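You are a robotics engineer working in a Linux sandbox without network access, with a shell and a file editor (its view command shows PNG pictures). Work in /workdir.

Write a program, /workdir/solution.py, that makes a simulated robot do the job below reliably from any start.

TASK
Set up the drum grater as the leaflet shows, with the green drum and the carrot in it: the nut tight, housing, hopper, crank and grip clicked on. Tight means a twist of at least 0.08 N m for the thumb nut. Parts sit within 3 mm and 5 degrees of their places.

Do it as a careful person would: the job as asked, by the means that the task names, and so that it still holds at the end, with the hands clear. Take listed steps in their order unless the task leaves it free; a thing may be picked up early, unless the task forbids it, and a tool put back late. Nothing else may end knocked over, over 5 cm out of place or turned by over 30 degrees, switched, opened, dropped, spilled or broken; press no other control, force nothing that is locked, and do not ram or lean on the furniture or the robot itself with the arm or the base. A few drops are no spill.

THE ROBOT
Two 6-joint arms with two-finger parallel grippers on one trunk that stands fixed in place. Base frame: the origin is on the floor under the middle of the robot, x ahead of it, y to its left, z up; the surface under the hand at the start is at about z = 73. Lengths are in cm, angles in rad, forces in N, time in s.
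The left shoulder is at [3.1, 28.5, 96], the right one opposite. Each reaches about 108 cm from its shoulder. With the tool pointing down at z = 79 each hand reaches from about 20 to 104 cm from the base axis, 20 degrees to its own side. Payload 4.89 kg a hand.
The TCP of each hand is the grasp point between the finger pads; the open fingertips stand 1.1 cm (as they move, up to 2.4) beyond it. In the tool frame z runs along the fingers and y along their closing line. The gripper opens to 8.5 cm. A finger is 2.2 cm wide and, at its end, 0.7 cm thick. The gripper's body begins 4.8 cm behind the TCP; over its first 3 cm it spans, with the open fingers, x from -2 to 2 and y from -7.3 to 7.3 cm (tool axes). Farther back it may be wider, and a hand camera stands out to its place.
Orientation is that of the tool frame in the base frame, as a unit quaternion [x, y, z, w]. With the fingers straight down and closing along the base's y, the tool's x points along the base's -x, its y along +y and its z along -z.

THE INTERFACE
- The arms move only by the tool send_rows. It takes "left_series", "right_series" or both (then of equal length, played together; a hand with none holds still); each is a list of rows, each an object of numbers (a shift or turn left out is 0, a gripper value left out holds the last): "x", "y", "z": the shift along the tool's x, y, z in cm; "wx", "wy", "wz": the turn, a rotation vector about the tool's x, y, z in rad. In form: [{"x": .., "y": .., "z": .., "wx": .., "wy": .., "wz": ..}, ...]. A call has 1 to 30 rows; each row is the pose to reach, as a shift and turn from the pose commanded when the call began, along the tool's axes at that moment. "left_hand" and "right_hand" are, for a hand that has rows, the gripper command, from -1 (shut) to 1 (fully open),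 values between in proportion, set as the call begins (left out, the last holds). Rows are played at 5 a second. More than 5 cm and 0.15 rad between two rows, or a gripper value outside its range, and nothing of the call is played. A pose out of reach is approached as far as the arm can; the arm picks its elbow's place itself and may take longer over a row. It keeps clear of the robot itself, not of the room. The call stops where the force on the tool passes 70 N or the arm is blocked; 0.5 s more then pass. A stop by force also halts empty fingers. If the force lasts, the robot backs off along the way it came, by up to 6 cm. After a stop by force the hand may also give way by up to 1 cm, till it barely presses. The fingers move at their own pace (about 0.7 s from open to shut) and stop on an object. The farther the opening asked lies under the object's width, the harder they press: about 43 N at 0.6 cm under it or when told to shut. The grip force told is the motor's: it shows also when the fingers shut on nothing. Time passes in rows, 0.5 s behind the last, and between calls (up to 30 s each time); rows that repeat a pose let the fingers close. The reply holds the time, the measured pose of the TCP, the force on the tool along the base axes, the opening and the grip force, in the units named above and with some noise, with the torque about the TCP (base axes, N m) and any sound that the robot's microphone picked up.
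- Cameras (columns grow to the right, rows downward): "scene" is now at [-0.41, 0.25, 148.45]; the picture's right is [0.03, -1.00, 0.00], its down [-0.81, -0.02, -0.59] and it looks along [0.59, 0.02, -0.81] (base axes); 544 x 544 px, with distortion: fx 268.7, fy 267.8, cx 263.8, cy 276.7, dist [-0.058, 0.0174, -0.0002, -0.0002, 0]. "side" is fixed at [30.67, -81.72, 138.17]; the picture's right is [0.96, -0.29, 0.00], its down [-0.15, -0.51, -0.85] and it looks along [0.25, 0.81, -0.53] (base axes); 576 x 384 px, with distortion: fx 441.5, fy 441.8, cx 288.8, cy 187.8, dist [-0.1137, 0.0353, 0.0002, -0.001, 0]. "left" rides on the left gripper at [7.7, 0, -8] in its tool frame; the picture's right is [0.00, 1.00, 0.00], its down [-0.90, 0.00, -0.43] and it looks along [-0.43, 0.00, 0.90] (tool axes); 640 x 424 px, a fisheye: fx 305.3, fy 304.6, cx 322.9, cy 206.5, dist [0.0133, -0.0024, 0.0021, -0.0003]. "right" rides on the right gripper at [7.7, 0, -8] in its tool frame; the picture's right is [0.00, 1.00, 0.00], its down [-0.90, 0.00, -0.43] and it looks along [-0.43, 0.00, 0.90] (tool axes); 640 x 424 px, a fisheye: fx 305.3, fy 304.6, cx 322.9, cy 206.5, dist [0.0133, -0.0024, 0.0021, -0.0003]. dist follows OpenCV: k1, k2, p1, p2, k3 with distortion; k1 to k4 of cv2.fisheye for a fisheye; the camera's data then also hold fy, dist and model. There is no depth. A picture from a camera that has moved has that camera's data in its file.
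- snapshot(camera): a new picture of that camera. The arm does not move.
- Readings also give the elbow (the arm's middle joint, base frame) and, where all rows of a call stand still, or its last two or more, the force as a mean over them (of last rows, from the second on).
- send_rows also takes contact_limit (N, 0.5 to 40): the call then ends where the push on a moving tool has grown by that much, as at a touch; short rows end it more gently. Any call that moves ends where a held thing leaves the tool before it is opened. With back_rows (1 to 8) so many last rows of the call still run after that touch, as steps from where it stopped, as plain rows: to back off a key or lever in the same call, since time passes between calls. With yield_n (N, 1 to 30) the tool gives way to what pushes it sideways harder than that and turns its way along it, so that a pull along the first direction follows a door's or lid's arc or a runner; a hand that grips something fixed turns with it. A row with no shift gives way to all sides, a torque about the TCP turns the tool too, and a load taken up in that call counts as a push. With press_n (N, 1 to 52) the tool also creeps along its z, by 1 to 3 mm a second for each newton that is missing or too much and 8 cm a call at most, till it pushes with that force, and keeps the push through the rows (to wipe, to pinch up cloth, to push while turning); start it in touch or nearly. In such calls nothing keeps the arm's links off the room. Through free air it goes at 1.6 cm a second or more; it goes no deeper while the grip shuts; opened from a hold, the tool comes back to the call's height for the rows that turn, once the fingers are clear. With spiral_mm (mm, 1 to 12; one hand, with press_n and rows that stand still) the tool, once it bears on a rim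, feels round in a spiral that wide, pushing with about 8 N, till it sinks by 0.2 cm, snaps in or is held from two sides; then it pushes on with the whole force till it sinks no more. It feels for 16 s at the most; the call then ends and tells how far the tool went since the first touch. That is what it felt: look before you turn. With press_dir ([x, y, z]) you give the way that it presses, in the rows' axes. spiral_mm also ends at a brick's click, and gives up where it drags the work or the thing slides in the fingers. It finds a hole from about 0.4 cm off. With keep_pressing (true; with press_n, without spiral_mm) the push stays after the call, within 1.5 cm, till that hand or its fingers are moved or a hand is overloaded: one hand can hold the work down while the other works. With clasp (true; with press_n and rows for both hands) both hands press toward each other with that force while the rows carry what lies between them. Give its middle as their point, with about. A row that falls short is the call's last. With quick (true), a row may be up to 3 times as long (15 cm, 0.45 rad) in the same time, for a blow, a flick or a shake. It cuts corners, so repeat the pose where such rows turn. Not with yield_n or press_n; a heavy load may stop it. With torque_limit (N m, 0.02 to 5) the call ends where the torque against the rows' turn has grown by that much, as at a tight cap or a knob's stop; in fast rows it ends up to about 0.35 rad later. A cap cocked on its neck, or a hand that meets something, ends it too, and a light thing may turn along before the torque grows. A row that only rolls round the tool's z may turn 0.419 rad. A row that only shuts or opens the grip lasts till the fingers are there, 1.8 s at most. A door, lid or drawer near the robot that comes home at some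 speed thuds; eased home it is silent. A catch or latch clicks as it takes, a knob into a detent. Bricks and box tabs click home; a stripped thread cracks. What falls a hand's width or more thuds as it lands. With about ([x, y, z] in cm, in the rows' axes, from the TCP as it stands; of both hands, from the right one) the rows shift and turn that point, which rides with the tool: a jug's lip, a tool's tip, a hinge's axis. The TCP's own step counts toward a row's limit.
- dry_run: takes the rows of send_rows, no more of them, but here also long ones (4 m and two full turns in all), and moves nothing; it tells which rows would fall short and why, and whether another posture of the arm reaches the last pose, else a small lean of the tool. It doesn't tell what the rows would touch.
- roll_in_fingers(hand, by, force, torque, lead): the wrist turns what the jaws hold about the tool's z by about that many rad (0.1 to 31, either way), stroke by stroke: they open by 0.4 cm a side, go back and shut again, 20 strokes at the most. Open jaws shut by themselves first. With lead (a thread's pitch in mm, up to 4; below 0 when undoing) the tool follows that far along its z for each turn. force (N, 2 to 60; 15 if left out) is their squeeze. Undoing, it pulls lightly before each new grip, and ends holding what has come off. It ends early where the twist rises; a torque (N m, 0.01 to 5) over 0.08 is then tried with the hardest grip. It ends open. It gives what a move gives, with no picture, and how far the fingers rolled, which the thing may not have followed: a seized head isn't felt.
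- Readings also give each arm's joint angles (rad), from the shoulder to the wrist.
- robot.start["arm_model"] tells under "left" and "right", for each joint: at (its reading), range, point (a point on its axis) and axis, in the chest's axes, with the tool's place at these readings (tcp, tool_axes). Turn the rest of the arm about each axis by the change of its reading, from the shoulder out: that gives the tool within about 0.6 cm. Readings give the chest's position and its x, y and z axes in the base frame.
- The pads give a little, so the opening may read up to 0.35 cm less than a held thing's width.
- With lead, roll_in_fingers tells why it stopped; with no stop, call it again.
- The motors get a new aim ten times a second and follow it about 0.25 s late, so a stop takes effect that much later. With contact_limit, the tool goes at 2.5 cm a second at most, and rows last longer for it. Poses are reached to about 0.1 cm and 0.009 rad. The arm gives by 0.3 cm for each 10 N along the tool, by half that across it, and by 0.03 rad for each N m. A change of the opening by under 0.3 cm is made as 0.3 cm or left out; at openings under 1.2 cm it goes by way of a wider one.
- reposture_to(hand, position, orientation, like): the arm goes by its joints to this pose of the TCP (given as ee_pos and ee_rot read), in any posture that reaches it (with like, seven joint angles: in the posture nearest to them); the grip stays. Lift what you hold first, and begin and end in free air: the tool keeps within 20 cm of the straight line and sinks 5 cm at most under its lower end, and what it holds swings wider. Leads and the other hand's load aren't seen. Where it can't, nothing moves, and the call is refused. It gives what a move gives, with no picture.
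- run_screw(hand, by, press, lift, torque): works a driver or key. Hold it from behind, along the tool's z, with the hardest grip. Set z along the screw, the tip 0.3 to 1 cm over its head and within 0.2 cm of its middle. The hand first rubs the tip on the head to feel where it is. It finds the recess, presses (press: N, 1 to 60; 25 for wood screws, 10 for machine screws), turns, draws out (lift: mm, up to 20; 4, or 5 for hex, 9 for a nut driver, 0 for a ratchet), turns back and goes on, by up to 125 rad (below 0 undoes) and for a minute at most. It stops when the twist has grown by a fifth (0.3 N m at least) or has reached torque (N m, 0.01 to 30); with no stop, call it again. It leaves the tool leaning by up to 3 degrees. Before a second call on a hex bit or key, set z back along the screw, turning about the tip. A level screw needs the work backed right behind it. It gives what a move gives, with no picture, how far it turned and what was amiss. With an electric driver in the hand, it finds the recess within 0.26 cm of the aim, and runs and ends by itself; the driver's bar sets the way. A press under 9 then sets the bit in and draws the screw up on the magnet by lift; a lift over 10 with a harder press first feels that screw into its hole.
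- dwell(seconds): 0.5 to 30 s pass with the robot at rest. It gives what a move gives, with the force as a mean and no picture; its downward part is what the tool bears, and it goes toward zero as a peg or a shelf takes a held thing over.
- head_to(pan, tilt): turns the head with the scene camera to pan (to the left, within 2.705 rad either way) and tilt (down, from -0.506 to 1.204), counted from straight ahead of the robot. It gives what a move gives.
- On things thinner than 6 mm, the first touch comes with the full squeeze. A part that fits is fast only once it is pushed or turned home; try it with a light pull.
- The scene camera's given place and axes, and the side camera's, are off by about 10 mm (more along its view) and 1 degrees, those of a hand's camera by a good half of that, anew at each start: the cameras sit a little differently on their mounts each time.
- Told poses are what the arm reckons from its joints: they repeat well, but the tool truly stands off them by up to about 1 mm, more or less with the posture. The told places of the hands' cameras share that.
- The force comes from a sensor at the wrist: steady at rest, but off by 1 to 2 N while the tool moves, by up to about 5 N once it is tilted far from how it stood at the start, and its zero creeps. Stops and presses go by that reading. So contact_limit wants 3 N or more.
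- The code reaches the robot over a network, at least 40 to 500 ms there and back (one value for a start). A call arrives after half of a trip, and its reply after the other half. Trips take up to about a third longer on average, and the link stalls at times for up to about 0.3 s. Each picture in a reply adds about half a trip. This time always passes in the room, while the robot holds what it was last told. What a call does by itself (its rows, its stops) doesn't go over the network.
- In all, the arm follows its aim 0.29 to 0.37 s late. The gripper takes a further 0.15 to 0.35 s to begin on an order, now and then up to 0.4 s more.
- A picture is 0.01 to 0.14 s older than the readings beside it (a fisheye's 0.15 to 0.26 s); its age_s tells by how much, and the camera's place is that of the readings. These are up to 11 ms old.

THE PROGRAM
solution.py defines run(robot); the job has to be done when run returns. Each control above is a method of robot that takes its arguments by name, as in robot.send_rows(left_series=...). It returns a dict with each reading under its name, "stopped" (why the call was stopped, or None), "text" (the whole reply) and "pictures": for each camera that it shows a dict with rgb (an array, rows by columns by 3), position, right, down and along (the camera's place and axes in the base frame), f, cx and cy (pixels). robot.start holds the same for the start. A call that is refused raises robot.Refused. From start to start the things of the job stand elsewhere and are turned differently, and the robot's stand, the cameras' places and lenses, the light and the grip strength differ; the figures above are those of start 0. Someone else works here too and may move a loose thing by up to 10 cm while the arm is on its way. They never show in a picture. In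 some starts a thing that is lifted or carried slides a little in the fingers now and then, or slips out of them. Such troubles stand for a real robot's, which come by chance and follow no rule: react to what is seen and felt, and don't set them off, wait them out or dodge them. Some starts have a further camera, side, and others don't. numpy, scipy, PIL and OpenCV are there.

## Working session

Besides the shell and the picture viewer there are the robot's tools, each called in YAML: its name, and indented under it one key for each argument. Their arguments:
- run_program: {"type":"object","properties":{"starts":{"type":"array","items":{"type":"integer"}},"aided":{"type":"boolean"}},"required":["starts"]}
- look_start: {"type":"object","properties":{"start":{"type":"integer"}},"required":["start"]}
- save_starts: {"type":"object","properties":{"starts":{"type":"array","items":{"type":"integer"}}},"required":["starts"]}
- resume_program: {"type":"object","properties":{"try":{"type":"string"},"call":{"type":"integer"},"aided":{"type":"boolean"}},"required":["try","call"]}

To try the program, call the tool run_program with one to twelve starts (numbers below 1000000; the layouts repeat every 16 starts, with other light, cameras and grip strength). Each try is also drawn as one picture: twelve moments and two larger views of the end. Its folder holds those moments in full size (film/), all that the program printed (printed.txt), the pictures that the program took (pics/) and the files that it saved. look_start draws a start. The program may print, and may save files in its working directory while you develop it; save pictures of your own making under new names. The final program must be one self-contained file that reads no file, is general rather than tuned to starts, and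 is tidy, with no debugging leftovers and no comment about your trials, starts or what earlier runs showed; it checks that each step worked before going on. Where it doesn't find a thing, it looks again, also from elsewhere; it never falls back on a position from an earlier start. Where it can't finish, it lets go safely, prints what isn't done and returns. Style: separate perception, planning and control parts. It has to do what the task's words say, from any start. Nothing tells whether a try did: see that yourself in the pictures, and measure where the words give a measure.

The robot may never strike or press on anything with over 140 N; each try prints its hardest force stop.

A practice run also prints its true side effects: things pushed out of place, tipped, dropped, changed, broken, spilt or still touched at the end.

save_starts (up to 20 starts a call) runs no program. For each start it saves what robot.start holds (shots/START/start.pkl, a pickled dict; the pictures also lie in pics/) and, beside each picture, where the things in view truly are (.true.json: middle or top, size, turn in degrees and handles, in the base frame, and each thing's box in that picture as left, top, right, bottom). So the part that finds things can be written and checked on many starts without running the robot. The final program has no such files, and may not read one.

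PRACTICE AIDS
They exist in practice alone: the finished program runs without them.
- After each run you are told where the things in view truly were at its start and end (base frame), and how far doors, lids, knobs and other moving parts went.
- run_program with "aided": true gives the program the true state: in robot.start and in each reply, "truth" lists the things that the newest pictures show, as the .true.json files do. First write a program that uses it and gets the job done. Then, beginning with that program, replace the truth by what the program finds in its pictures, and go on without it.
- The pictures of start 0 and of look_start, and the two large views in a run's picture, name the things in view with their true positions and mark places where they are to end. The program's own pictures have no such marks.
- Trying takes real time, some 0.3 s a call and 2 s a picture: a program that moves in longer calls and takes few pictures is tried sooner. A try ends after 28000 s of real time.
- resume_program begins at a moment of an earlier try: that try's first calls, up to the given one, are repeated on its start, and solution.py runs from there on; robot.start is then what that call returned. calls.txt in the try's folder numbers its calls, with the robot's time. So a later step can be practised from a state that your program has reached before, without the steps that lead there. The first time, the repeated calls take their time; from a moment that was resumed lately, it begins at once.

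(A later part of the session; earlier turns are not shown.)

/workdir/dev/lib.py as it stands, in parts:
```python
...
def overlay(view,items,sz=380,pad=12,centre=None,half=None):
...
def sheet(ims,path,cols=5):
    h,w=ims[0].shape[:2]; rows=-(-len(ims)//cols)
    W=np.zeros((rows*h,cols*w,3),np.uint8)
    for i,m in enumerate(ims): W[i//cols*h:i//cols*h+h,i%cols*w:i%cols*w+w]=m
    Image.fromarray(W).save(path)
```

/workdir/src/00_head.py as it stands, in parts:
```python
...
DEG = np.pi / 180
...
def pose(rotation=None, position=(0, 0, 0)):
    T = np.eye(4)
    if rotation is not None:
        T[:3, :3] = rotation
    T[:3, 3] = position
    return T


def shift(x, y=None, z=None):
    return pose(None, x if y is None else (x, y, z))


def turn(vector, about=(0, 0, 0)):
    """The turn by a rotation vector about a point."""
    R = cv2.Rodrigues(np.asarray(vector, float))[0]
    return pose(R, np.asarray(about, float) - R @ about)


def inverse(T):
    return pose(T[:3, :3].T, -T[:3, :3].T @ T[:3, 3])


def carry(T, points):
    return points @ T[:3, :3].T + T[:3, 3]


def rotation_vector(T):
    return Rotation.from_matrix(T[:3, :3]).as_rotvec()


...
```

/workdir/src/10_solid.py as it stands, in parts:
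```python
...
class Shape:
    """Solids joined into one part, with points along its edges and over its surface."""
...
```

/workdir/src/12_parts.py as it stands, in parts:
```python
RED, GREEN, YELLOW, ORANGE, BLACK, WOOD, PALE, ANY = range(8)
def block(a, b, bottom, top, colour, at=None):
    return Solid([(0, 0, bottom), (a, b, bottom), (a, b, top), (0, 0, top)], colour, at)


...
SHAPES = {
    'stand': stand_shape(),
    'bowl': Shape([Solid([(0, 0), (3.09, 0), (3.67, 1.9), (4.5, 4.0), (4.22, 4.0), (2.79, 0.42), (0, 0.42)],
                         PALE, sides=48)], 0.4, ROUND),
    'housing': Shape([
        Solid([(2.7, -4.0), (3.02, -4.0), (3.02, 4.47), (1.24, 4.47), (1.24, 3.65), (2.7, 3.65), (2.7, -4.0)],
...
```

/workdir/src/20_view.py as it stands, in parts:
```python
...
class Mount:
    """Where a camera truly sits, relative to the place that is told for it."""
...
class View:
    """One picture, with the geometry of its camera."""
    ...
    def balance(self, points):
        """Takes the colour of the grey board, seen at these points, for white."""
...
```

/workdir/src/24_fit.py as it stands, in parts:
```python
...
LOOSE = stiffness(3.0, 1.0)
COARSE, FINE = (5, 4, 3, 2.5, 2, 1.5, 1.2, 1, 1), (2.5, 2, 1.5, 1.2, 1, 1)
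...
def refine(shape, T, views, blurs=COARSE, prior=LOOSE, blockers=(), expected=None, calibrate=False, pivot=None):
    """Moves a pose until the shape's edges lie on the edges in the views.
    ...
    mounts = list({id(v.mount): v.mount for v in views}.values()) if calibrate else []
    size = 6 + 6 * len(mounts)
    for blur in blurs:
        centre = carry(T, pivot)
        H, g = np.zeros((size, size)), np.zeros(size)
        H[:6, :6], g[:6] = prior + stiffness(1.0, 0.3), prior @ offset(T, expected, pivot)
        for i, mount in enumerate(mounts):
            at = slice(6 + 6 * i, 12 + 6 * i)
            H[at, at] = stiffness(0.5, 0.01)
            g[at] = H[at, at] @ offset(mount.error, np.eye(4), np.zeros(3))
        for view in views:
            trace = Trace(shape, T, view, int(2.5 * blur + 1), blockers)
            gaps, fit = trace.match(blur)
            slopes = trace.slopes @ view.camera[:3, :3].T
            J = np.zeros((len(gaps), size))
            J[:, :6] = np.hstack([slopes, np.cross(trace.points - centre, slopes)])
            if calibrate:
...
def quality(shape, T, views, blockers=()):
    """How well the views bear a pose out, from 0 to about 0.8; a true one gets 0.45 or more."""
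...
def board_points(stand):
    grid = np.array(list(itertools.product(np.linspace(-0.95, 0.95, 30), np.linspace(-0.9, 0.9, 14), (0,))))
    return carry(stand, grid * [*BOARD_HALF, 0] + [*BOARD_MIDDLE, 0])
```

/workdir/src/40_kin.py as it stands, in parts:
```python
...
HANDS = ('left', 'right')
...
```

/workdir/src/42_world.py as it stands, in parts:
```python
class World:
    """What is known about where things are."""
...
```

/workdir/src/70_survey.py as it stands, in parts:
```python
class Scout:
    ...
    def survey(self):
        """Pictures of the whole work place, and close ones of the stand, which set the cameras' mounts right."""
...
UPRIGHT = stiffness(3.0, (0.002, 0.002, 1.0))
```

run_program:
  starts: [1,2,3,4,6,8,11,12,13,14,15]

```text
start 1: the program ran to its end; ended at 54 s after 36 calls; force stops 0; side effects: none; picture: runs/006_start1/film.png
truly, at the start (base frame, cm): catch bowl middle [38.6, 14.6, 76.2], turned -55.0 degrees; green grating drum middle [49.9, 29.6, 78.2], turned 107.0 degrees; white bush middle [53.0, -35.8, 75.0], turned 154.0 degrees; carrot piece middle [65.2, 38.8, 76.0], turned 52.0 degrees; wooden pusher middle [40.4, 4.3, 78.4], turned 62.0 degrees; grater housing middle [67.5, -8.3, 77.0], turned -145.0 degrees; grater crank middle [51.9, -28.1, 76.4], turned -90.0 degrees; thumb nut middle [71.8, 1.3, 73.9], turned -11.0 degrees; black crank grip middle [35.4, -18.8, 75.3], turned 102.0 degrees; grater hopper middle [52.2, -19.5, 76.0], turned 93.0 degrees; stock pot lid middle [85.4, -50.0, 94.4], turned -78.0 degrees; grater stand middle [56.4, 2.5, 78.6], turned -90.0 degrees; stock pot middle [85.4, -50.0, 82.6], turned -78.0 degrees; grey parts board middle [51.9, 3.0, 74.9], turned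 -90.0 degrees; yellow grating drum middle [40.4, 29.6, 78.2], turned 169.0 degrees; grater leaflet middle [87.5, 24.6, 86.3], turned -92.0 degrees
truly, at the end (base frame, cm): catch bowl middle [38.6, 14.6, 76.2], turned -55.0 degrees; green grating drum middle [49.9, 29.6, 78.2], turned 107.0 degrees; white bush middle [53.0, -35.8, 75.0], turned 154.0 degrees; carrot piece middle [65.2, 38.8, 76.0], turned 52.0 degrees; wooden pusher middle [40.4, 4.3, 78.4], turned 62.0 degrees; grater housing middle [67.5, -8.3, 77.0], turned -145.0 degrees; grater crank middle [51.9, -28.1, 76.4], turned -90.0 degrees; thumb nut middle [71.8, 1.3, 73.9], turned -11.0 degrees; black crank grip middle [35.4, -18.8, 75.3], turned 102.0 degrees; grater hopper middle [52.2, -19.5, 76.0], turned 93.0 degrees; grater stand middle [56.4, 2.5, 78.6], turned -90.0 degrees; grey parts board middle [51.9, 3.0, 74.9], turned -90.0 degrees; yellow grating drum middle [40.4, 29.6, 78.2], turned 169.0 degrees; grater leaflet middle [87.5, 24.6, 86.3], turned -92.0 degrees
[55.79935944 -2.1371111  74.0502133 ] 2
16 46.923927783966064 2.796540025

start 2: the program ran to its end; ended at 56 s after 36 calls; force stops 0; side effects: none; picture: runs/006_start2/film.png
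truly, at the start (base frame, cm): catch bowl middle [77.8, 25.6, 76.2], turned 122.0 degrees; green grating drum middle [59.9, 29.6, 78.2], turned 104.0 degrees; white bush middle [48.0, 4.3, 75.0], turned -32.0 degrees; carrot piece middle [68.1, 36.9, 76.0], turned 63.0 degrees; wooden pusher middle [76.2, 38.2, 78.4], turned -36.0 degrees; grater housing middle [72.0, -21.2, 77.0], turned -107.0 degrees; grater crank middle [61.9, -28.1, 76.4], turned -90.0 degrees; thumb nut middle [81.6, -5.2, 73.9], turned -145.0 degrees; black crank grip middle [47.9, -10.4, 75.3], turned 170.0 degrees; grater hopper middle [54.3, -31.8, 76.0], turned 54.0 degrees; yellow grating drum middle [50.4, 29.6, 78.2], turned 167.0 degrees; grater stand middle [66.4, 2.5, 78.6], turned -90.0 degrees; grey parts board middle [61.9, 3.0, 74.9], turned -90.0 degrees
truly, at the end (base frame, cm): catch bowl middle [77.8, 25.6, 76.2], turned 122.0 degrees; green grating drum middle [59.9, 29.6, 78.2], turned 104.0 degrees; white bush middle [48.0, 4.3, 75.0], turned -32.0 degrees; carrot piece middle [68.1, 36.9, 76.0], turned 63.0 degrees; wooden pusher middle [76.2, 38.2, 78.4], turned -36.0 degrees; grater housing middle [72.0, -21.2, 77.0], turned -107.0 degrees; grater crank middle [61.9, -28.1, 76.4], turned -90.0 degrees; thumb nut middle [81.6, -5.2, 73.9], turned -145.0 degrees; black crank grip middle [47.9, -10.4, 75.3], turned 170.0 degrees; grater hopper middle [54.3, -31.8, 76.0], turned 54.0 degrees; grater stand middle [66.4, 2.5, 78.6], turned -90.0 degrees; grey parts board middle [61.9, 3.0, 74.9], turned -90.0 degrees; yellow grating drum middle [50.4, 29.6, 78.2], turned 167.0 degrees; grater leaflet middle [97.2, 24.0, 86.3], turned -94.0 degrees
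[66.94555866 -2.11760023 73.15077982] 2
16 56.510087966918945 2.73011468

start 3: the program ran to its end; ended at 55 s after 38 calls; force stops 0; side effects: none; picture: runs/006_start3/film.png
truly, at the start (base frame, cm): catch bowl middle [43.8, 6.9, 76.2], turned 33.0 degrees; green grating drum middle [54.9, 24.6, 78.2], turned 113.0 degrees; white bush middle [52.1, -27.2, 75.0], turned -88.0 degrees; carrot piece middle [61.4, 10.2, 76.0], turned -144.0 degrees; wooden pusher middle [70.8, -1.7, 78.4], turned 75.0 degrees; grater housing middle [47.1, -8.0, 77.0], turned 5.0 degrees; grater crank middle [56.9, -33.1, 76.4], turned -90.0 degrees; thumb nut middle [58.6, -18.1, 75.1], turned 31.0 degrees; black crank grip middle [43.1, -23.7, 75.3], turned -158.0 degrees; grater hopper middle [76.3, -19.9, 75.6], turned 82.0 degrees; grater stand middle [61.4, -2.5, 78.6], turned -90.0 degrees; yellow grating drum middle [45.4, 24.6, 78.2], turned 167.0 degrees; grey parts board middle [56.9, -2.0, 74.9], turned -90.0 degrees; grater leaflet middle [94.8, 20.5, 86.3], turned -91.0 degrees; stock pot lid middle [90.4, -55.0, 94.4], turned -78.0 degrees
truly, at the end (base frame, cm): catch bowl middle [43.8, 6.9, 76.2], turned 33.0 degrees; green grating drum middle [54.9, 24.6, 78.2], turned 113.0 degrees; white bush middle [52.1, -27.2, 75.0], turned -88.0 degrees; carrot piece middle [61.4, 10.2, 76.0], turned -144.0 degrees; wooden pusher middle [70.8, -1.7, 78.4], turned 75.0 degrees; grater housing middle [47.1, -8.0, 77.0], turned 5.0 degrees; grater crank middle [56.9, -33.1, 76.4], turned -90.0 degrees; thumb nut middle [58.6, -18.1, 75.1], turned 31.0 degrees; black crank grip middle [43.1, -23.7, 75.3], turned -158.0 degrees; grater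 hopper middle [76.3, -19.9, 75.6], turned 82.0 degrees; grater stand middle [61.4, -2.5, 78.6], turned -90.0 degrees; grey parts board middle [56.9, -2.0, 74.9], turned -90.0 degrees; yellow grating drum middle [45.4, 24.6, 78.2], turned 167.0 degrees; grater leaflet middle [94.8, 20.5, 86.3], turned -91.0 degrees
[61.23964357 -6.77999163 74.22970385] 2
16 46.441766023635864 2.614732645

start 4: the program ran to its end; ended at 58 s after 36 calls; force stops 0; side effects: none; picture: runs/006_start4/film.png
truly, at the start (base frame, cm): catch bowl middle [44.3, 12.9, 76.2], turned 137.0 degrees; green grating drum middle [54.9, 29.6, 78.2], turned 104.0 degrees; white bush middle [64.0, 19.6, 75.0], turned -120.0 degrees; carrot piece middle [72.0, 4.1, 76.0], turned 32.0 degrees; wooden pusher middle [65.6, 25.3, 78.4], turned 126.0 degrees; grater housing middle [48.6, -2.3, 77.0], turned -118.0 degrees; grater crank middle [56.9, -28.1, 76.4], turned -90.0 degrees; thumb nut middle [49.3, -17.5, 75.1], turned 139.0 degrees; black crank grip middle [41.6, -4.2, 75.3], turned -85.0 degrees; grater hopper middle [62.1, -37.5, 76.0], turned -8.0 degrees; grater stand middle [61.4, 2.5, 78.6], turned -90.0 degrees; grey parts board middle [56.9, 3.0, 74.9], turned -90.0 degrees; yellow grating drum middle [45.4, 29.6, 78.2], turned 165.0 degrees; grater leaflet middle [89.2, 18.5, 86.3], turned -83.0 degrees
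truly, at the end (base frame, cm): catch bowl middle [44.3, 12.9, 76.2], turned 137.0 degrees; green grating drum middle [54.9, 29.6, 78.2], turned 104.0 degrees; white bush middle [64.0, 19.6, 75.0], turned -120.0 degrees; carrot piece middle [72.0, 4.1, 76.0], turned 32.0 degrees; wooden pusher middle [65.6, 25.3, 78.4], turned 126.0 degrees; grater housing middle [48.6, -2.3, 77.0], turned -118.0 degrees; grater crank middle [56.9, -28.1, 76.4], turned -90.0 degrees; thumb nut middle [49.3, -17.5, 75.1], turned 139.0 degrees; black crank grip middle [41.6, -4.2, 75.3], turned -85.0 degrees; grater hopper middle [62.1, -37.5, 76.0], turned -8.0 degrees; grater stand middle [61.4, 2.5, 78.6], turned -90.0 degrees; grey parts board middle [56.9, 3.0, 74.9], turned -90.0 degrees; yellow grating drum middle [45.4, 29.6, 78.2], turned 165.0 degrees; grater leaflet middle [89.2, 18.5, 86.3], turned -83.0 degrees
[61.66314891 -2.37777526 74.58994362] 2
16 53.98511362075806 2.800464612

start 6: the program ran to its end; ended at 66 s after 37 calls; force stops 0; side effects: none; picture: runs/006_start6/film.png
truly, at the start (base frame, cm): catch bowl middle [84.0, -14.3, 76.2], turned -106.0 degrees; green grating drum middle [64.9, 19.6, 78.2], turned 101.0 degrees; white bush middle [67.0, -46.3, 75.0], turned -167.0 degrees; carrot piece middle [88.9, -4.8, 74.4], turned -89.0 degrees; wooden pusher middle [84.6, 3.0, 78.4], turned 6.0 degrees; grater housing middle [59.4, -10.4, 77.0], turned -66.0 degrees; grater crank middle [66.9, -38.1, 76.4], turned -90.0 degrees; thumb nut middle [51.7, -2.6, 75.1], turned -101.0 degrees; black crank grip middle [59.8, -36.7, 75.3], turned -79.0 degrees; grater hopper middle [70.8, -22.7, 76.0], turned 125.0 degrees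; yellow grating drum middle [55.4, 19.6, 78.2], turned 162.0 degrees; grey parts board middle [66.9, -7.0, 74.9], turned -90.0 degrees; grater stand middle [71.4, -7.5, 78.6], turned -90.0 degrees
truly, at the end (base frame, cm): catch bowl middle [84.0, -14.3, 76.2], turned -106.0 degrees; green grating drum middle [64.9, 19.6, 78.2], turned 101.0 degrees; white bush middle [67.0, -46.3, 75.0], turned -167.0 degrees; carrot piece middle [88.9, -4.8, 74.4], turned -89.0 degrees; wooden pusher middle [84.6, 3.0, 78.4], turned 6.0 degrees; grater housing middle [59.4, -10.4, 77.0], turned -66.0 degrees; grater crank middle [66.9, -38.1, 76.4], turned -90.0 degrees; thumb nut middle [51.7, -2.6, 75.1], turned -101.0 degrees; black crank grip middle [59.8, -36.7, 75.3], turned -79.0 degrees; grater hopper middle [70.8, -22.7, 76.0], turned 125.0 degrees; grater stand middle [71.4, -7.5, 78.6], turned -90.0 degrees; grey parts board middle [66.9, -7.0, 74.9], turned -90.0 degrees; yellow grating drum middle [55.4, 19.6, 78.2], turned 162.0 degrees; grater leaflet middle [103.4, 13.0, 86.3], turned -91.0 degrees
[ 71.55901232 -12.27932875  74.74292334] 2
16 56.50120306015015 2.733740712

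start 8: the program ran to its end; ended at 61 s after 36 calls; force stops 0; side effects: none; picture: runs/006_start8/film.png
truly, at the start (base frame, cm): catch bowl middle [68.4, 24.6, 76.2], turned 91.0 degrees; green grating drum middle [59.9, 19.6, 78.2], turned 108.0 degrees; white bush middle [53.7, -25.2, 75.0], turned -63.0 degrees; carrot piece middle [83.8, -22.0, 74.4], turned 90.0 degrees; wooden pusher middle [84.3, 17.7, 74.6], turned 120.0 degrees; grater housing middle [65.6, -24.5, 77.0], turned 98.0 degrees; grater crank middle [61.9, -38.1, 76.4], turned -90.0 degrees; thumb nut middle [44.7, -32.3, 75.1], turned -123.0 degrees; black crank grip middle [66.0, -35.3, 75.3], turned -168.0 degrees; grater hopper middle [81.9, -11.9, 75.5], turned 33.0 degrees; yellow grating drum middle [50.4, 19.6, 78.2], turned 166.0 degrees; grey parts board middle [61.9, -7.0, 74.9], turned -90.0 degrees; grater stand middle [66.4, -7.5, 78.6], turned -90.0 degrees
truly, at the end (base frame, cm): catch bowl middle [68.4, 24.6, 76.2], turned 91.0 degrees; green grating drum middle [59.9, 19.6, 78.2], turned 108.0 degrees; white bush middle [53.7, -25.2, 75.0], turned -63.0 degrees; carrot piece middle [83.8, -22.0, 74.4], turned 90.0 degrees; wooden pusher middle [84.3, 17.7, 74.6], turned 120.0 degrees; grater housing middle [65.6, -24.5, 77.0], turned 98.0 degrees; grater crank middle [61.9, -38.1, 76.4], turned -90.0 degrees; thumb nut middle [44.7, -32.3, 75.1], turned -123.0 degrees; black crank grip middle [66.0, -35.3, 75.3], turned -168.0 degrees; grater hopper middle [81.9, -11.9, 75.5], turned 33.0 degrees; grater stand middle [66.4, -7.5, 78.6], turned -90.0 degrees; grey parts board middle [61.9, -7.0, 74.9], turned -90.0 degrees; grater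 leaflet middle [97.9, 6.2, 86.3], turned -91.0 degrees; yellow grating drum middle [50.4, 19.6, 78.2], turned 166.0 degrees
[ 66.71754079 -11.52597977  73.44452602] 2
16 56.65565204620361 2.740014434

start 11: the program ran to its end; ended at 62 s after 37 calls; force stops 0; side effects: none; picture: runs/006_start11/film.png
truly, at the start (base frame, cm): catch bowl middle [81.4, 32.6, 76.2], turned -134.0 degrees; green grating drum middle [69.9, 29.6, 78.2], turned 118.0 degrees; white bush middle [56.6, -7.6, 75.0], turned 94.0 degrees; carrot piece middle [95.0, -2.7, 74.4], turned 88.0 degrees; wooden pusher middle [72.1, 17.4, 78.4], turned -45.0 degrees; grater housing middle [90.8, -8.9, 76.8], turned 119.0 degrees; grater crank middle [71.9, -28.1, 76.4], turned -90.0 degrees; thumb nut middle [64.9, -33.1, 75.1], turned 143.0 degrees; black crank grip middle [64.8, -27.1, 75.3], turned 71.0 degrees; grater hopper middle [87.6, -27.8, 76.0], turned -174.0 degrees; yellow grating drum middle [60.4, 29.6, 78.2], turned 169.0 degrees; grey parts board middle [71.9, 3.0, 74.9], turned -90.0 degrees; grater stand middle [76.4, 2.5, 78.6], turned -90.0 degrees
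truly, at the end (base frame, cm): catch bowl middle [81.4, 32.6, 76.2], turned -134.0 degrees; green grating drum middle [69.9, 29.6, 78.2], turned 118.0 degrees; white bush middle [56.6, -7.6, 75.0], turned 94.0 degrees; carrot piece middle [95.0, -2.7, 74.4], turned 88.0 degrees; wooden pusher middle [72.1, 17.4, 78.4], turned -45.0 degrees; grater housing middle [90.8, -8.9, 76.8], turned 119.0 degrees; grater crank middle [71.9, -28.1, 76.4], turned -90.0 degrees; thumb nut middle [64.9, -33.1, 75.1], turned 143.0 degrees; black crank grip middle [64.8, -27.1, 75.3], turned 71.0 degrees; grater hopper middle [87.6, -27.8, 76.0], turned -174.0 degrees; grater stand middle [76.4, 2.5, 78.6], turned -90.0 degrees; grey parts board middle [71.9, 3.0, 74.9], turned -90.0 degrees; yellow grating drum middle [60.4, 29.6, 78.2], turned 169.0 degrees; grater leaflet middle [105.6, 26.7, 86.3], turned -93.0 degrees
[76.46086483 -2.75132688 74.02725354] 2
16 51.42081594467163 2.601446215

start 12: the program ran to its end; ended at 59 s after 37 calls; force stops 0; side effects: none; picture: runs/006_start12/film.png
truly, at the start (base frame, cm): catch bowl middle [46.1, -3.0, 76.2], turned -80.0 degrees; green grating drum middle [59.9, 29.6, 78.2], turned 109.0 degrees; white bush middle [61.2, -36.2, 75.0], turned -142.0 degrees; carrot piece middle [72.8, 30.8, 76.0], turned -114.0 degrees; wooden pusher middle [84.4, 39.9, 74.6], turned 7.0 degrees; grater housing middle [70.4, -20.2, 77.0], turned 174.0 degrees; grater crank middle [61.9, -28.1, 76.4], turned -90.0 degrees; thumb nut middle [55.2, -16.0, 75.1], turned 103.0 degrees; black crank grip middle [74.1, -36.1, 75.3], turned -27.0 degrees; grater hopper middle [77.9, -5.8, 76.0], turned 123.0 degrees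; grater stand middle [66.4, 2.5, 78.6], turned -90.0 degrees; grey parts board middle [61.9, 3.0, 74.9], turned -90.0 degrees; yellow grating drum middle [50.4, 29.6, 78.2], turned 167.0 degrees
truly, at the end (base frame, cm): catch bowl middle [46.1, -3.0, 76.2], turned -80.0 degrees; green grating drum middle [59.9, 29.6, 78.2], turned 109.0 degrees; white bush middle [61.2, -36.2, 75.0], turned -142.0 degrees; carrot piece middle [72.8, 30.8, 76.0], turned -114.0 degrees; wooden pusher middle [84.4, 39.9, 74.6], turned 7.0 degrees; grater housing middle [70.4, -20.2, 77.0], turned 174.0 degrees; grater crank middle [61.9, -28.1, 76.4], turned -90.0 degrees; thumb nut middle [55.2, -16.0, 75.1], turned 103.0 degrees; black crank grip middle [74.1, -36.1, 75.3], turned -27.0 degrees; grater hopper middle [77.9, -5.8, 76.0], turned 123.0 degrees; grater stand middle [66.4, 2.5, 78.6], turned -90.0 degrees; grey parts board middle [61.9, 3.0, 74.9], turned -90.0 degrees; yellow grating drum middle [50.4, 29.6, 78.2], turned 167.0 degrees; grater leaflet middle [99.0, 21.7, 86.3], turned -89.0 degrees
[66.58226012 -2.11521074 74.35327057] 2
16 56.61808633804321 2.758792156

start 13: the program ran to its end; ended at 63 s after 36 calls; force stops 0; side effects: none; picture: runs/006_start13/film.png
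truly, at the start (base frame, cm): catch bowl middle [56.6, 11.8, 76.2], turned -5.0 degrees; green grating drum middle [69.9, 24.6, 78.2], turned 104.0 degrees; white bush middle [74.7, -43.5, 75.0], turned -18.0 degrees; carrot piece middle [94.3, 31.3, 74.4], turned 84.0 degrees; wooden pusher middle [96.9, 6.2, 76.4], turned 108.0 degrees; grater housing middle [81.3, 14.1, 77.0], turned 96.0 degrees; grater crank middle [71.9, -33.1, 76.4], turned -90.0 degrees; thumb nut middle [54.0, 1.2, 75.1], turned 73.0 degrees; black crank grip middle [76.5, -25.9, 75.3], turned 156.0 degrees; grater hopper middle [87.5, -7.4, 76.0], turned -109.0 degrees; yellow grating drum middle [60.4, 24.6, 78.2], turned 166.0 degrees; grey parts board middle [71.9, -2.0, 74.9], turned -90.0 degrees; grater stand middle [76.4, -2.5, 78.6], turned -90.0 degrees; stock pot lid middle [105.4, -55.0, 94.4], turned -78.0 degrees
truly, at the end (base frame, cm): catch bowl middle [56.6, 11.8, 76.2], turned -5.0 degrees; green grating drum middle [69.9, 24.6, 78.2], turned 104.0 degrees; white bush middle [74.7, -43.5, 75.0], turned -18.0 degrees; carrot piece middle [94.3, 31.3, 74.4], turned 84.0 degrees; wooden pusher middle [96.9, 6.2, 76.4], turned 108.0 degrees; grater housing middle [81.3, 14.1, 77.0], turned 96.0 degrees; grater crank middle [71.9, -33.1, 76.4], turned -90.0 degrees; thumb nut middle [54.0, 1.2, 75.1], turned 73.0 degrees; black crank grip middle [76.5, -25.9, 75.3], turned 156.0 degrees; grater hopper middle [87.5, -7.4, 76.0], turned -109.0 degrees; grater stand middle [76.4, -2.5, 78.6], turned -90.0 degrees; grey parts board middle [71.9, -2.0, 74.9], turned -90.0 degrees; yellow grating drum middle [60.4, 24.6, 78.2], turned 166.0 degrees; grater leaflet middle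 [109.1, 13.2, 86.3], turned -89.0 degrees
[77.2300214  -6.93491239 74.19378326] 2
16 59.382309436798096 2.743127211

start 14: the program ran to its end; ended at 59 s after 36 calls; force stops 0; side effects: none; picture: runs/006_start14/film.png
truly, at the start (base frame, cm): catch bowl middle [52.2, -0.7, 76.2], turned -179.0 degrees; green grating drum middle [64.9, 24.6, 78.2], turned 120.0 degrees; white bush middle [80.4, 11.9, 75.0], turned -179.0 degrees; carrot piece middle [86.6, -1.5, 74.8], turned -112.0 degrees; wooden pusher middle [57.0, 13.6, 78.4], turned 81.0 degrees; grater housing middle [88.3, -21.8, 76.4], turned 65.0 degrees; grater crank middle [66.9, -33.1, 76.4], turned -90.0 degrees; thumb nut middle [50.0, -13.3, 75.1], turned 6.0 degrees; black crank grip middle [71.4, -17.8, 75.3], turned -92.0 degrees; grater hopper middle [78.5, -39.4, 76.0], turned 41.0 degrees; yellow grating drum middle [55.4, 24.6, 78.2], turned 170.0 degrees; stock pot lid middle [100.4, -55.0, 94.4], turned -78.0 degrees; grater stand middle [71.4, -2.5, 78.6], turned -90.0 degrees; grey parts board middle [66.9, -2.0, 74.9], turned -90.0 degrees; stock pot middle [100.4, -55.0, 82.6], turned -78.0 degrees
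truly, at the end (base frame, cm): catch bowl middle [52.2, -0.7, 76.2], turned -179.0 degrees; green grating drum middle [64.9, 24.6, 78.2], turned 120.0 degrees; white bush middle [80.4, 11.9, 75.0], turned -179.0 degrees; carrot piece middle [86.6, -1.5, 74.8], turned -112.0 degrees; wooden pusher middle [57.0, 13.6, 78.4], turned 81.0 degrees; grater housing middle [88.3, -21.8, 76.4], turned 65.0 degrees; grater crank middle [66.9, -33.1, 76.4], turned -90.0 degrees; thumb nut middle [50.0, -13.3, 75.1], turned 6.0 degrees; black crank grip middle [71.4, -17.8, 75.3], turned -92.0 degrees; grater hopper middle [78.5, -39.4, 76.0], turned 41.0 degrees; grater stand middle [71.4, -2.5, 78.6], turned -90.0 degrees; grey parts board middle [66.9, -2.0, 74.9], turned -90.0 degrees; yellow grating drum middle [55.4, 24.6, 78.2], turned 170.0 degrees; grater leaflet middle [103.8, 15.8, 86.3], turned -94.0 degrees
[71.85700369 -7.4875047  73.10549854] 2
16 58.280616998672485 2.729288241

start 15: the program ran to its end; ended at 49 s after 36 calls; force stops 0; side effects: none; picture: runs/006_start15/film.png
truly, at the start (base frame, cm): catch bowl middle [49.7, 11.6, 76.2], turned 88.0 degrees; green grating drum middle [54.9, 29.6, 78.2], turned 113.0 degrees; white bush middle [68.2, -16.1, 75.0], turned -150.0 degrees; carrot piece middle [42.5, 2.5, 76.0], turned 120.0 degrees; wooden pusher middle [72.8, 31.2, 78.4], turned 16.0 degrees; grater housing middle [68.2, -33.2, 77.0], turned 87.0 degrees; grater crank middle [56.9, -28.1, 76.4], turned -90.0 degrees; thumb nut middle [64.0, -25.7, 75.1], turned 53.0 degrees; black crank grip middle [49.8, -6.2, 75.3], turned 80.0 degrees; grater hopper middle [77.7, -7.6, 75.4], turned -110.0 degrees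; stock pot lid middle [90.4, -50.0, 94.4], turned -78.0 degrees; yellow grating drum middle [45.4, 29.6, 78.2], turned 168.0 degrees; stock pot middle [90.4, -50.0, 82.6], turned -78.0 degrees; grater stand middle [61.4, 2.5, 78.6], turned -90.0 degrees; grey parts board middle [56.9, 3.0, 74.9], turned -90.0 degrees; grater leaflet middle [93.5, 21.0, 86.3], turned -92.0 degrees
truly, at the end (base frame, cm): catch bowl middle [49.7, 11.6, 76.2], turned 88.0 degrees; green grating drum middle [54.9, 29.6, 78.2], turned 113.0 degrees; white bush middle [68.2, -16.1, 75.0], turned -150.0 degrees; carrot piece middle [42.5, 2.5, 76.0], turned 120.0 degrees; wooden pusher middle [72.8, 31.2, 78.4], turned 16.0 degrees; grater housing middle [68.2, -33.2, 77.0], turned 87.0 degrees; grater crank middle [56.9, -28.1, 76.4], turned -90.0 degrees; thumb nut middle [64.0, -25.7, 75.1], turned 53.0 degrees; black crank grip middle [49.8, -6.2, 75.3], turned 80.0 degrees; grater hopper middle [77.7, -7.6, 75.4], turned -110.0 degrees; grater stand middle [61.4, 2.5, 78.6], turned -90.0 degrees; grey parts board middle [56.9, 3.0, 74.9], turned -90.0 degrees; yellow grating drum middle [45.4, 29.6, 78.2], turned 168.0 degrees; grater leaflet middle [93.5, 21.0, 86.3], turned -92.0 degrees
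[60.86226984 -1.84848498 74.54349508] 2
16 51.044912815093994 2.793489939
```

```bash
cd /workdir
cat > dev/sv.py <<'E'
exec(open('/workdir/dev/lib.py').read())
def truth(s):
    T={}
    for f in glob.glob(f'/workdir/shots/{s%16}/pics/*.true.json'):
        for t in json.load(open(f))['things']: T[t['name']]=t
    return T
NAMES={'bowl':'catch bowl','drum':'green grating drum','spare drum':'yellow grating drum','bush':'white bush','carrot':'carrot piece','pusher':'wooden pusher','housing':'grater housing','crank':'grater crank','nut':'thumb nut','grip':'black crank grip','hopper':'grater hopper','stand':'grater stand','leaflet':'grater leaflet','pot':'stock pot'}
def load(s):
    f=glob.glob(f'/workdir/runs/00[56]_start{s}/survey.pkl')[0]
    D=pickle.load(open(f,'rb'))
    mounts={h:Mount() for h in HANDS}
    views=[View(p,mounts[h],round(g,1)) for h,p,g in D['raw']]
    for v,(h,_,_) in zip(views,D['raw']): v.hand=h
    return D,mounts,views
E
cat > dev/t2.py <<'E'
exec(open('/workdir/dev/sv.py').read())
D,mounts,views=load(13)
sheet([cv2.resize(v.rgb[::-1,::-1],(480,318),interpolation=cv2.INTER_AREA) for v in views],'pics/o1.png',4)
E
export OPENBLAS_NUM_THREADS=1; python3 dev/t2.py
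```

```text
(no output)
```

View /workdir/pics/o1.png

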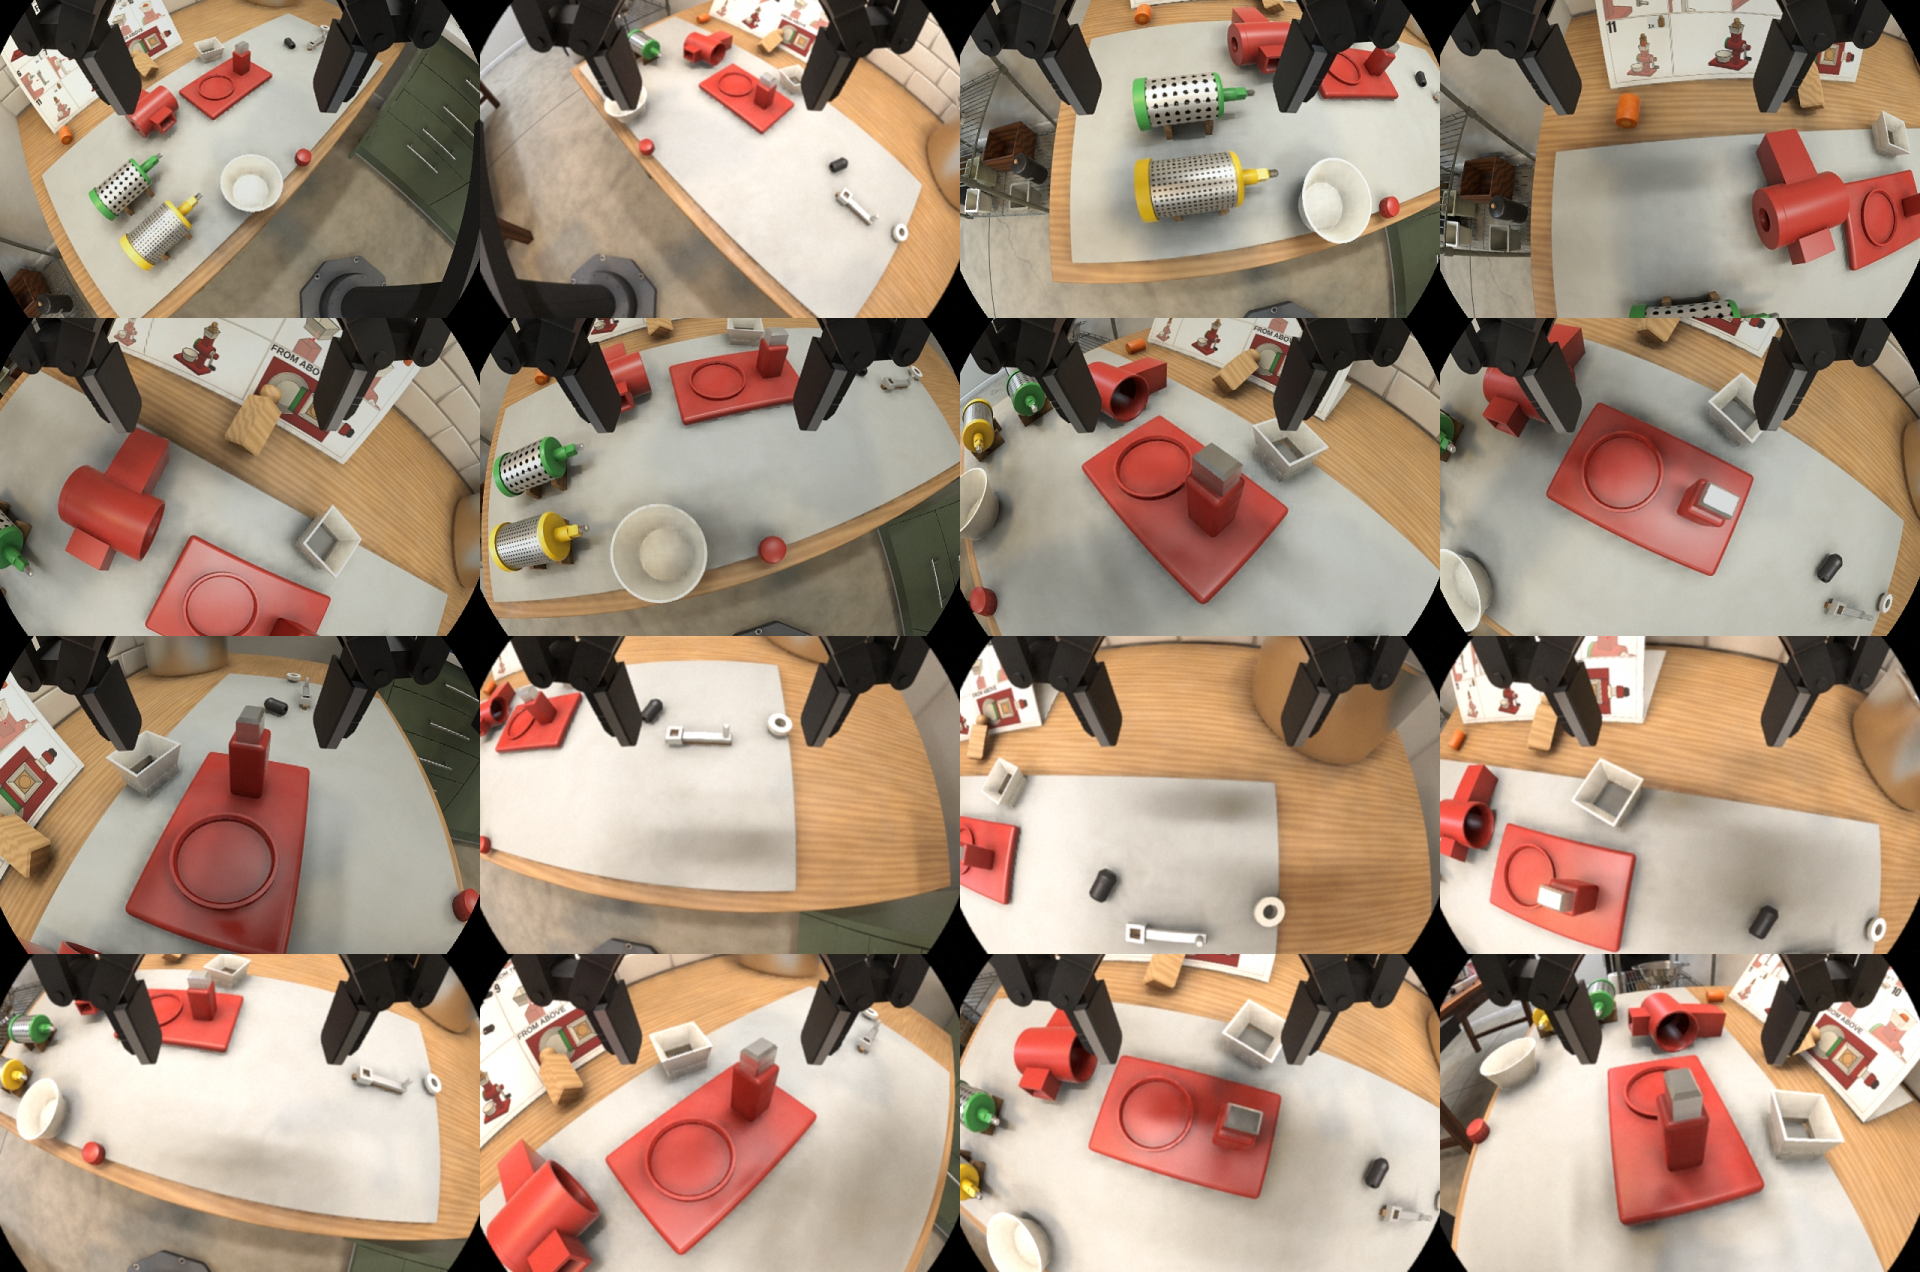

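```bash
cd /workdir && cat > dev/t3.py <<'E'
exec(open('/workdir/dev/sv.py').read())
ims=[]
for s in map(int,sys.argv[1:]):
    D,mounts,views=load(s); tr=truth(s)
    T=D['stand']; t=time.time()
    close=views[6:9]+views[13:16]
    for v in views: v.balance(board_points(T))
    for vs in (views[:2]+close,views):
        T=refine(SHAPES['stand'],T,vs,(10,8,6,5,4,3,3,2,2,1.5,1.5,1,1,1) if vs is not views else FINE,UPRIGHT,calibrate=True,expected=None)
        print(s,round(time.time()-t,1),carry(T,np.array([-4.48,0,0]))-[*tr['grater stand']['centre'][:2],74.2],(rotation_vector(T)/DEG), round(quality(SHAPES['stand'],T,close[:3]),2),round(quality(SHAPES['stand'],T,close[3:]),2))
    print('   ',[(mounts[h].error[:3,3],rotation_vector(mounts[h].error)/DEG) for h in mounts])
    pickle.dump((T,{h:m.error for h,m in mounts.items()}),open(f'dev/cal{s}.pkl','wb'))
    L=tr.get('grater leaflet'); print('   leaflet',L and (L['centre'],L['size'],L['yaw'],L['tilt']))
E
export OPENBLAS_NUM_THREADS=1; (python3 dev/t3.py 0 1 2 3 4 5 6 > /tmp/a.txt &  python3 dev/t3.py 8 11 12 13 14 15 > /tmp/b.txt; wait); cat /tmp/a.txt /tmp/b.txt
```

```text
0 0.2 [-0.068 -0.044 -0.032] [  0.001   0.027 -89.934] 0.71 0.71
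0 0.5 [-0.086 -0.052 -0.057] [ -0.001  -0.023 -89.864] 0.67 0.71
    [(array([-0.369, -0.194,  0.406]), array([-0.608,  0.104,  0.611])), (array([0.557, 0.317, 0.616]), array([ 0.396,  0.278, -0.177]))]
   leaflet None
1 0.2 [0.012 0.035 0.118] [ -0.006   0.102 -90.005] 0.67 0.67
1 0.5 [0.006 0.042 0.078] [ -0.008   0.113 -89.838] 0.67 0.66
    [(array([ 0.33 ,  0.261, -0.825]), array([-0.505,  0.585,  0.137])), (array([0.15 , 0.152, 0.408]), array([-0.764, -0.413, -0.475]))]
   leaflet ([87.5, 24.6, 86.3], [42.0, 19.3, 26.5], -92.0, 0)
2 0.2 [ 0.013  0.005 -0.061] [  0.02   -0.021 -90.173] 0.73 0.67
2 0.5 [ 0.008  0.003 -0.076] [  0.02   -0.079 -90.024] 0.72 0.67
    [(array([-0.432,  0.33 ,  0.148]), array([-0.111,  0.006,  0.243])), (array([0.323, 0.175, 0.466]), array([-0.861,  0.183, -1.008]))]
   leaflet None
3 0.3 [ 0.057  0.056 -0.097] [  0.023   0.024 -90.131] 0.61 0.72
3 0.5 [ 0.054  0.055 -0.104] [  0.076   0.009 -89.955] 0.61 0.72
    [(array([ 0.423,  0.093, -1.745]), array([ 0.073,  0.176, -0.123])), (array([-0.166, -0.097,  0.258]), array([-0.273, -0.048, -0.541]))]
   leaflet ([94.8, 20.5, 86.3], [42.0, 19.3, 26.5], -91.0, 0)
4 0.2 [-0.046  0.014 -0.046] [ -0.082   0.004 -90.021] 0.7 0.7
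4 0.5 [-0.045  0.02  -0.068] [ -0.081   0.015 -90.008] 0.7 0.69
    [(array([-0.117, -0.522, -0.026]), array([0.118, 0.351, 0.333])), (array([-0.067, -0.114, -0.274]), array([-0.112,  0.168,  0.187]))]
   leaflet ([89.2, 18.5, 86.3], [42.0, 19.3, 26.5], -83.0, 0)
5 0.3 [-0.008 -0.065 -0.096] [ -0.065  -0.016 -44.992] 0.65 0.73
5 0.5 [-0.017 -0.064 -0.137] [ -0.121  -0.129 -44.918] 0.63 0.72
    [(array([ 0.387, -0.064, -0.254]), array([ 0.008, -0.137,  0.167])), (array([-0.183, -0.092,  0.579]), array([0.285, 0.088, 0.136]))]
   leaflet ([79.1, 43.3, 86.3], [42.0, 19.3, 26.5], -49.0, 0)
6 0.3 [ 0.031 -0.02  -0.036] [  0.005  -0.012 -89.966] 0.72 0.67
6 0.5 [ 0.035 -0.018 -0.046] [ -0.021  -0.026 -89.957] 0.72 0.66
    [(array([ 0.112, -0.218,  0.27 ]), array([ 0.266,  0.011, -0.174])), (array([-0.024, -0.337,  1.088]), array([-0.137,  0.322, -0.482]))]
   leaflet None
8 0.2 [ 0.034 -0.037 -0.057] [  0.018   0.01  -89.964] 0.67 0.73
8 0.5 [ 0.034 -0.037 -0.07 ] [  0.006  -0.001 -89.999] 0.67 0.73
    [(array([ 0.113,  0.023, -1.286]), array([-0.967, -0.35 ,  0.018])), (array([-0.337,  0.097, -0.257]), array([ 0.32 ,  0.2  , -0.067]))]
   leaflet None
11 0.2 [-0.014  0.032 -0.038] [  0.004   0.013 -89.953] 0.77 0.78
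11 0.5 [-0.014  0.038 -0.063] [  0.012   0.044 -89.958] 0.75 0.78
    [(array([0.147, 0.175, 0.438]), array([ 0.319,  0.261, -0.447])), (array([ 0.638, -0.111, -0.686]), array([-0.384,  0.036, -0.098]))]
   leaflet None
12 0.2 [-0.033  0.095 -0.085] [ -0.037   0.015 -90.051] 0.66 0.7
12 0.5 [-0.039  0.103 -0.111] [ -0.046   0.027 -89.958] 0.63 0.7
    [(array([-0.482, -0.049,  1.197]), array([0.258, 0.303, 0.043])), (array([-0.017,  0.338,  0.224]), array([ 0.058, -0.159,  0.102]))]
   leaflet None
13 0.3 [0.076 0.065 0.019] [  0.075  -0.014 -89.957] 0.74 0.73
13 0.5 [ 0.077  0.068 -0.018] [  0.101  -0.003 -90.   ] 0.73 0.73
    [(array([-0.448, -0.026,  1.366]), array([-0.252, -0.203,  0.165])), (array([ 0.143, -0.296,  0.348]), array([-0.05 ,  0.348, -0.073]))]
   leaflet None
14 0.3 [-0.032  0.1   -0.1  ] [ -0.02    0.025 -89.945] 0.69 0.76
14 0.5 [-0.032  0.103 -0.11 ] [ -0.005   0.074 -89.963] 0.69 0.76
    [(array([ 0.273, -0.354,  0.01 ]), array([-0.444, -0.442, -0.021])), (array([ 0.312,  0.543, -0.585]), array([-0.619,  0.082,  0.327]))]
   leaflet None
15 0.3 [-0.117  0.038 -0.147] [  0.033   0.102 -89.891] 0.69 0.72
15 0.5 [-0.117  0.051 -0.189] [  0.098   0.113 -89.839] 0.68 0.72
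    [(array([ 0.242, -0.319, -0.8  ]), array([-0.108, -0.112, -0.395])), (array([-0.295,  0.292,  0.502]), array([-0.128, -0.61 , -1.351]))]
   leaflet ([93.5, 21.0, 86.3], [42.0, 19.3, 26.5], -92.0, 0)
```

```bash
cd /workdir && sed -i 's/H\[at, at\] = stiffness(0.5, 0.01)/H[at, at] = stiffness((0.35, 0.35, 1.0), 0.008)/' src/24_fit.py && cat >> dev/sv.py <<'E'
def loadcal(s):
    D,mounts,views=load(s)
    T,err=pickle.load(open(f'/workdir/dev/cal{s}.pkl','rb'))
    for h in mounts: mounts[h].error=err[h]
    for v in views: v.balance(board_points(T))
    w=World(D['start']); w.poses['stand']=T
    for h in HANDS: w.joints[h]=np.array(D['start'][h+'_joint angles'])[[0,1,3,4,5,6]]; w.gaps[h]=8.5
    return w,mounts,views
E
cat > dev/t4.py <<'E'
exec(open('/workdir/dev/sv.py').read())
ims=[]
for s,c,yaw in ((1,[87.5,24.6],-92),(4,[89.2,18.5],-83),(13,[109.1,13.2],-89)):
    w,mounts,views=loadcal(s)
    for lean in (27,):
        sh=Shape([block(21,14.85,-0.1,0.1,ANY,turn(X*(90-lean)*DEG)@shift(0,14.85,0))],1.0)
        T=pose(turn(Z*yaw*DEG)[:3,:3],[*c,73])@shift(0,-9.65,0)
        vs=[views[i] for i in (0,1,3,4,7,11)]
        T2=refine(sh,T,vs,(12,10,8,6,5,4,3,2,1.5,1),LOOSE)
        print(s,lean,quality(sh,T2,vs),(inverse(T)@T2)[:3,3],rotation_vector(inverse(T)@T2)/DEG)
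        for v in vs:
            ims.append(overlay(v,[(sh,T2)],320))
sheet(ims,'pics/o1.png',6)
E
export OPENBLAS_NUM_THREADS=1; python3 dev/t4.py
```

```text
1 27 0.8231911906723977 [-0.035 -0.099  0.859] [-3.697 -0.453 -0.711]
4 27 0.9518244160631121 [-0.106 -0.029  0.544] [-3.105 -0.073 -0.186]
13 27 0.8948705937642583 [-0.137  0.148  0.503] [-2.169  0.126  0.137]
```

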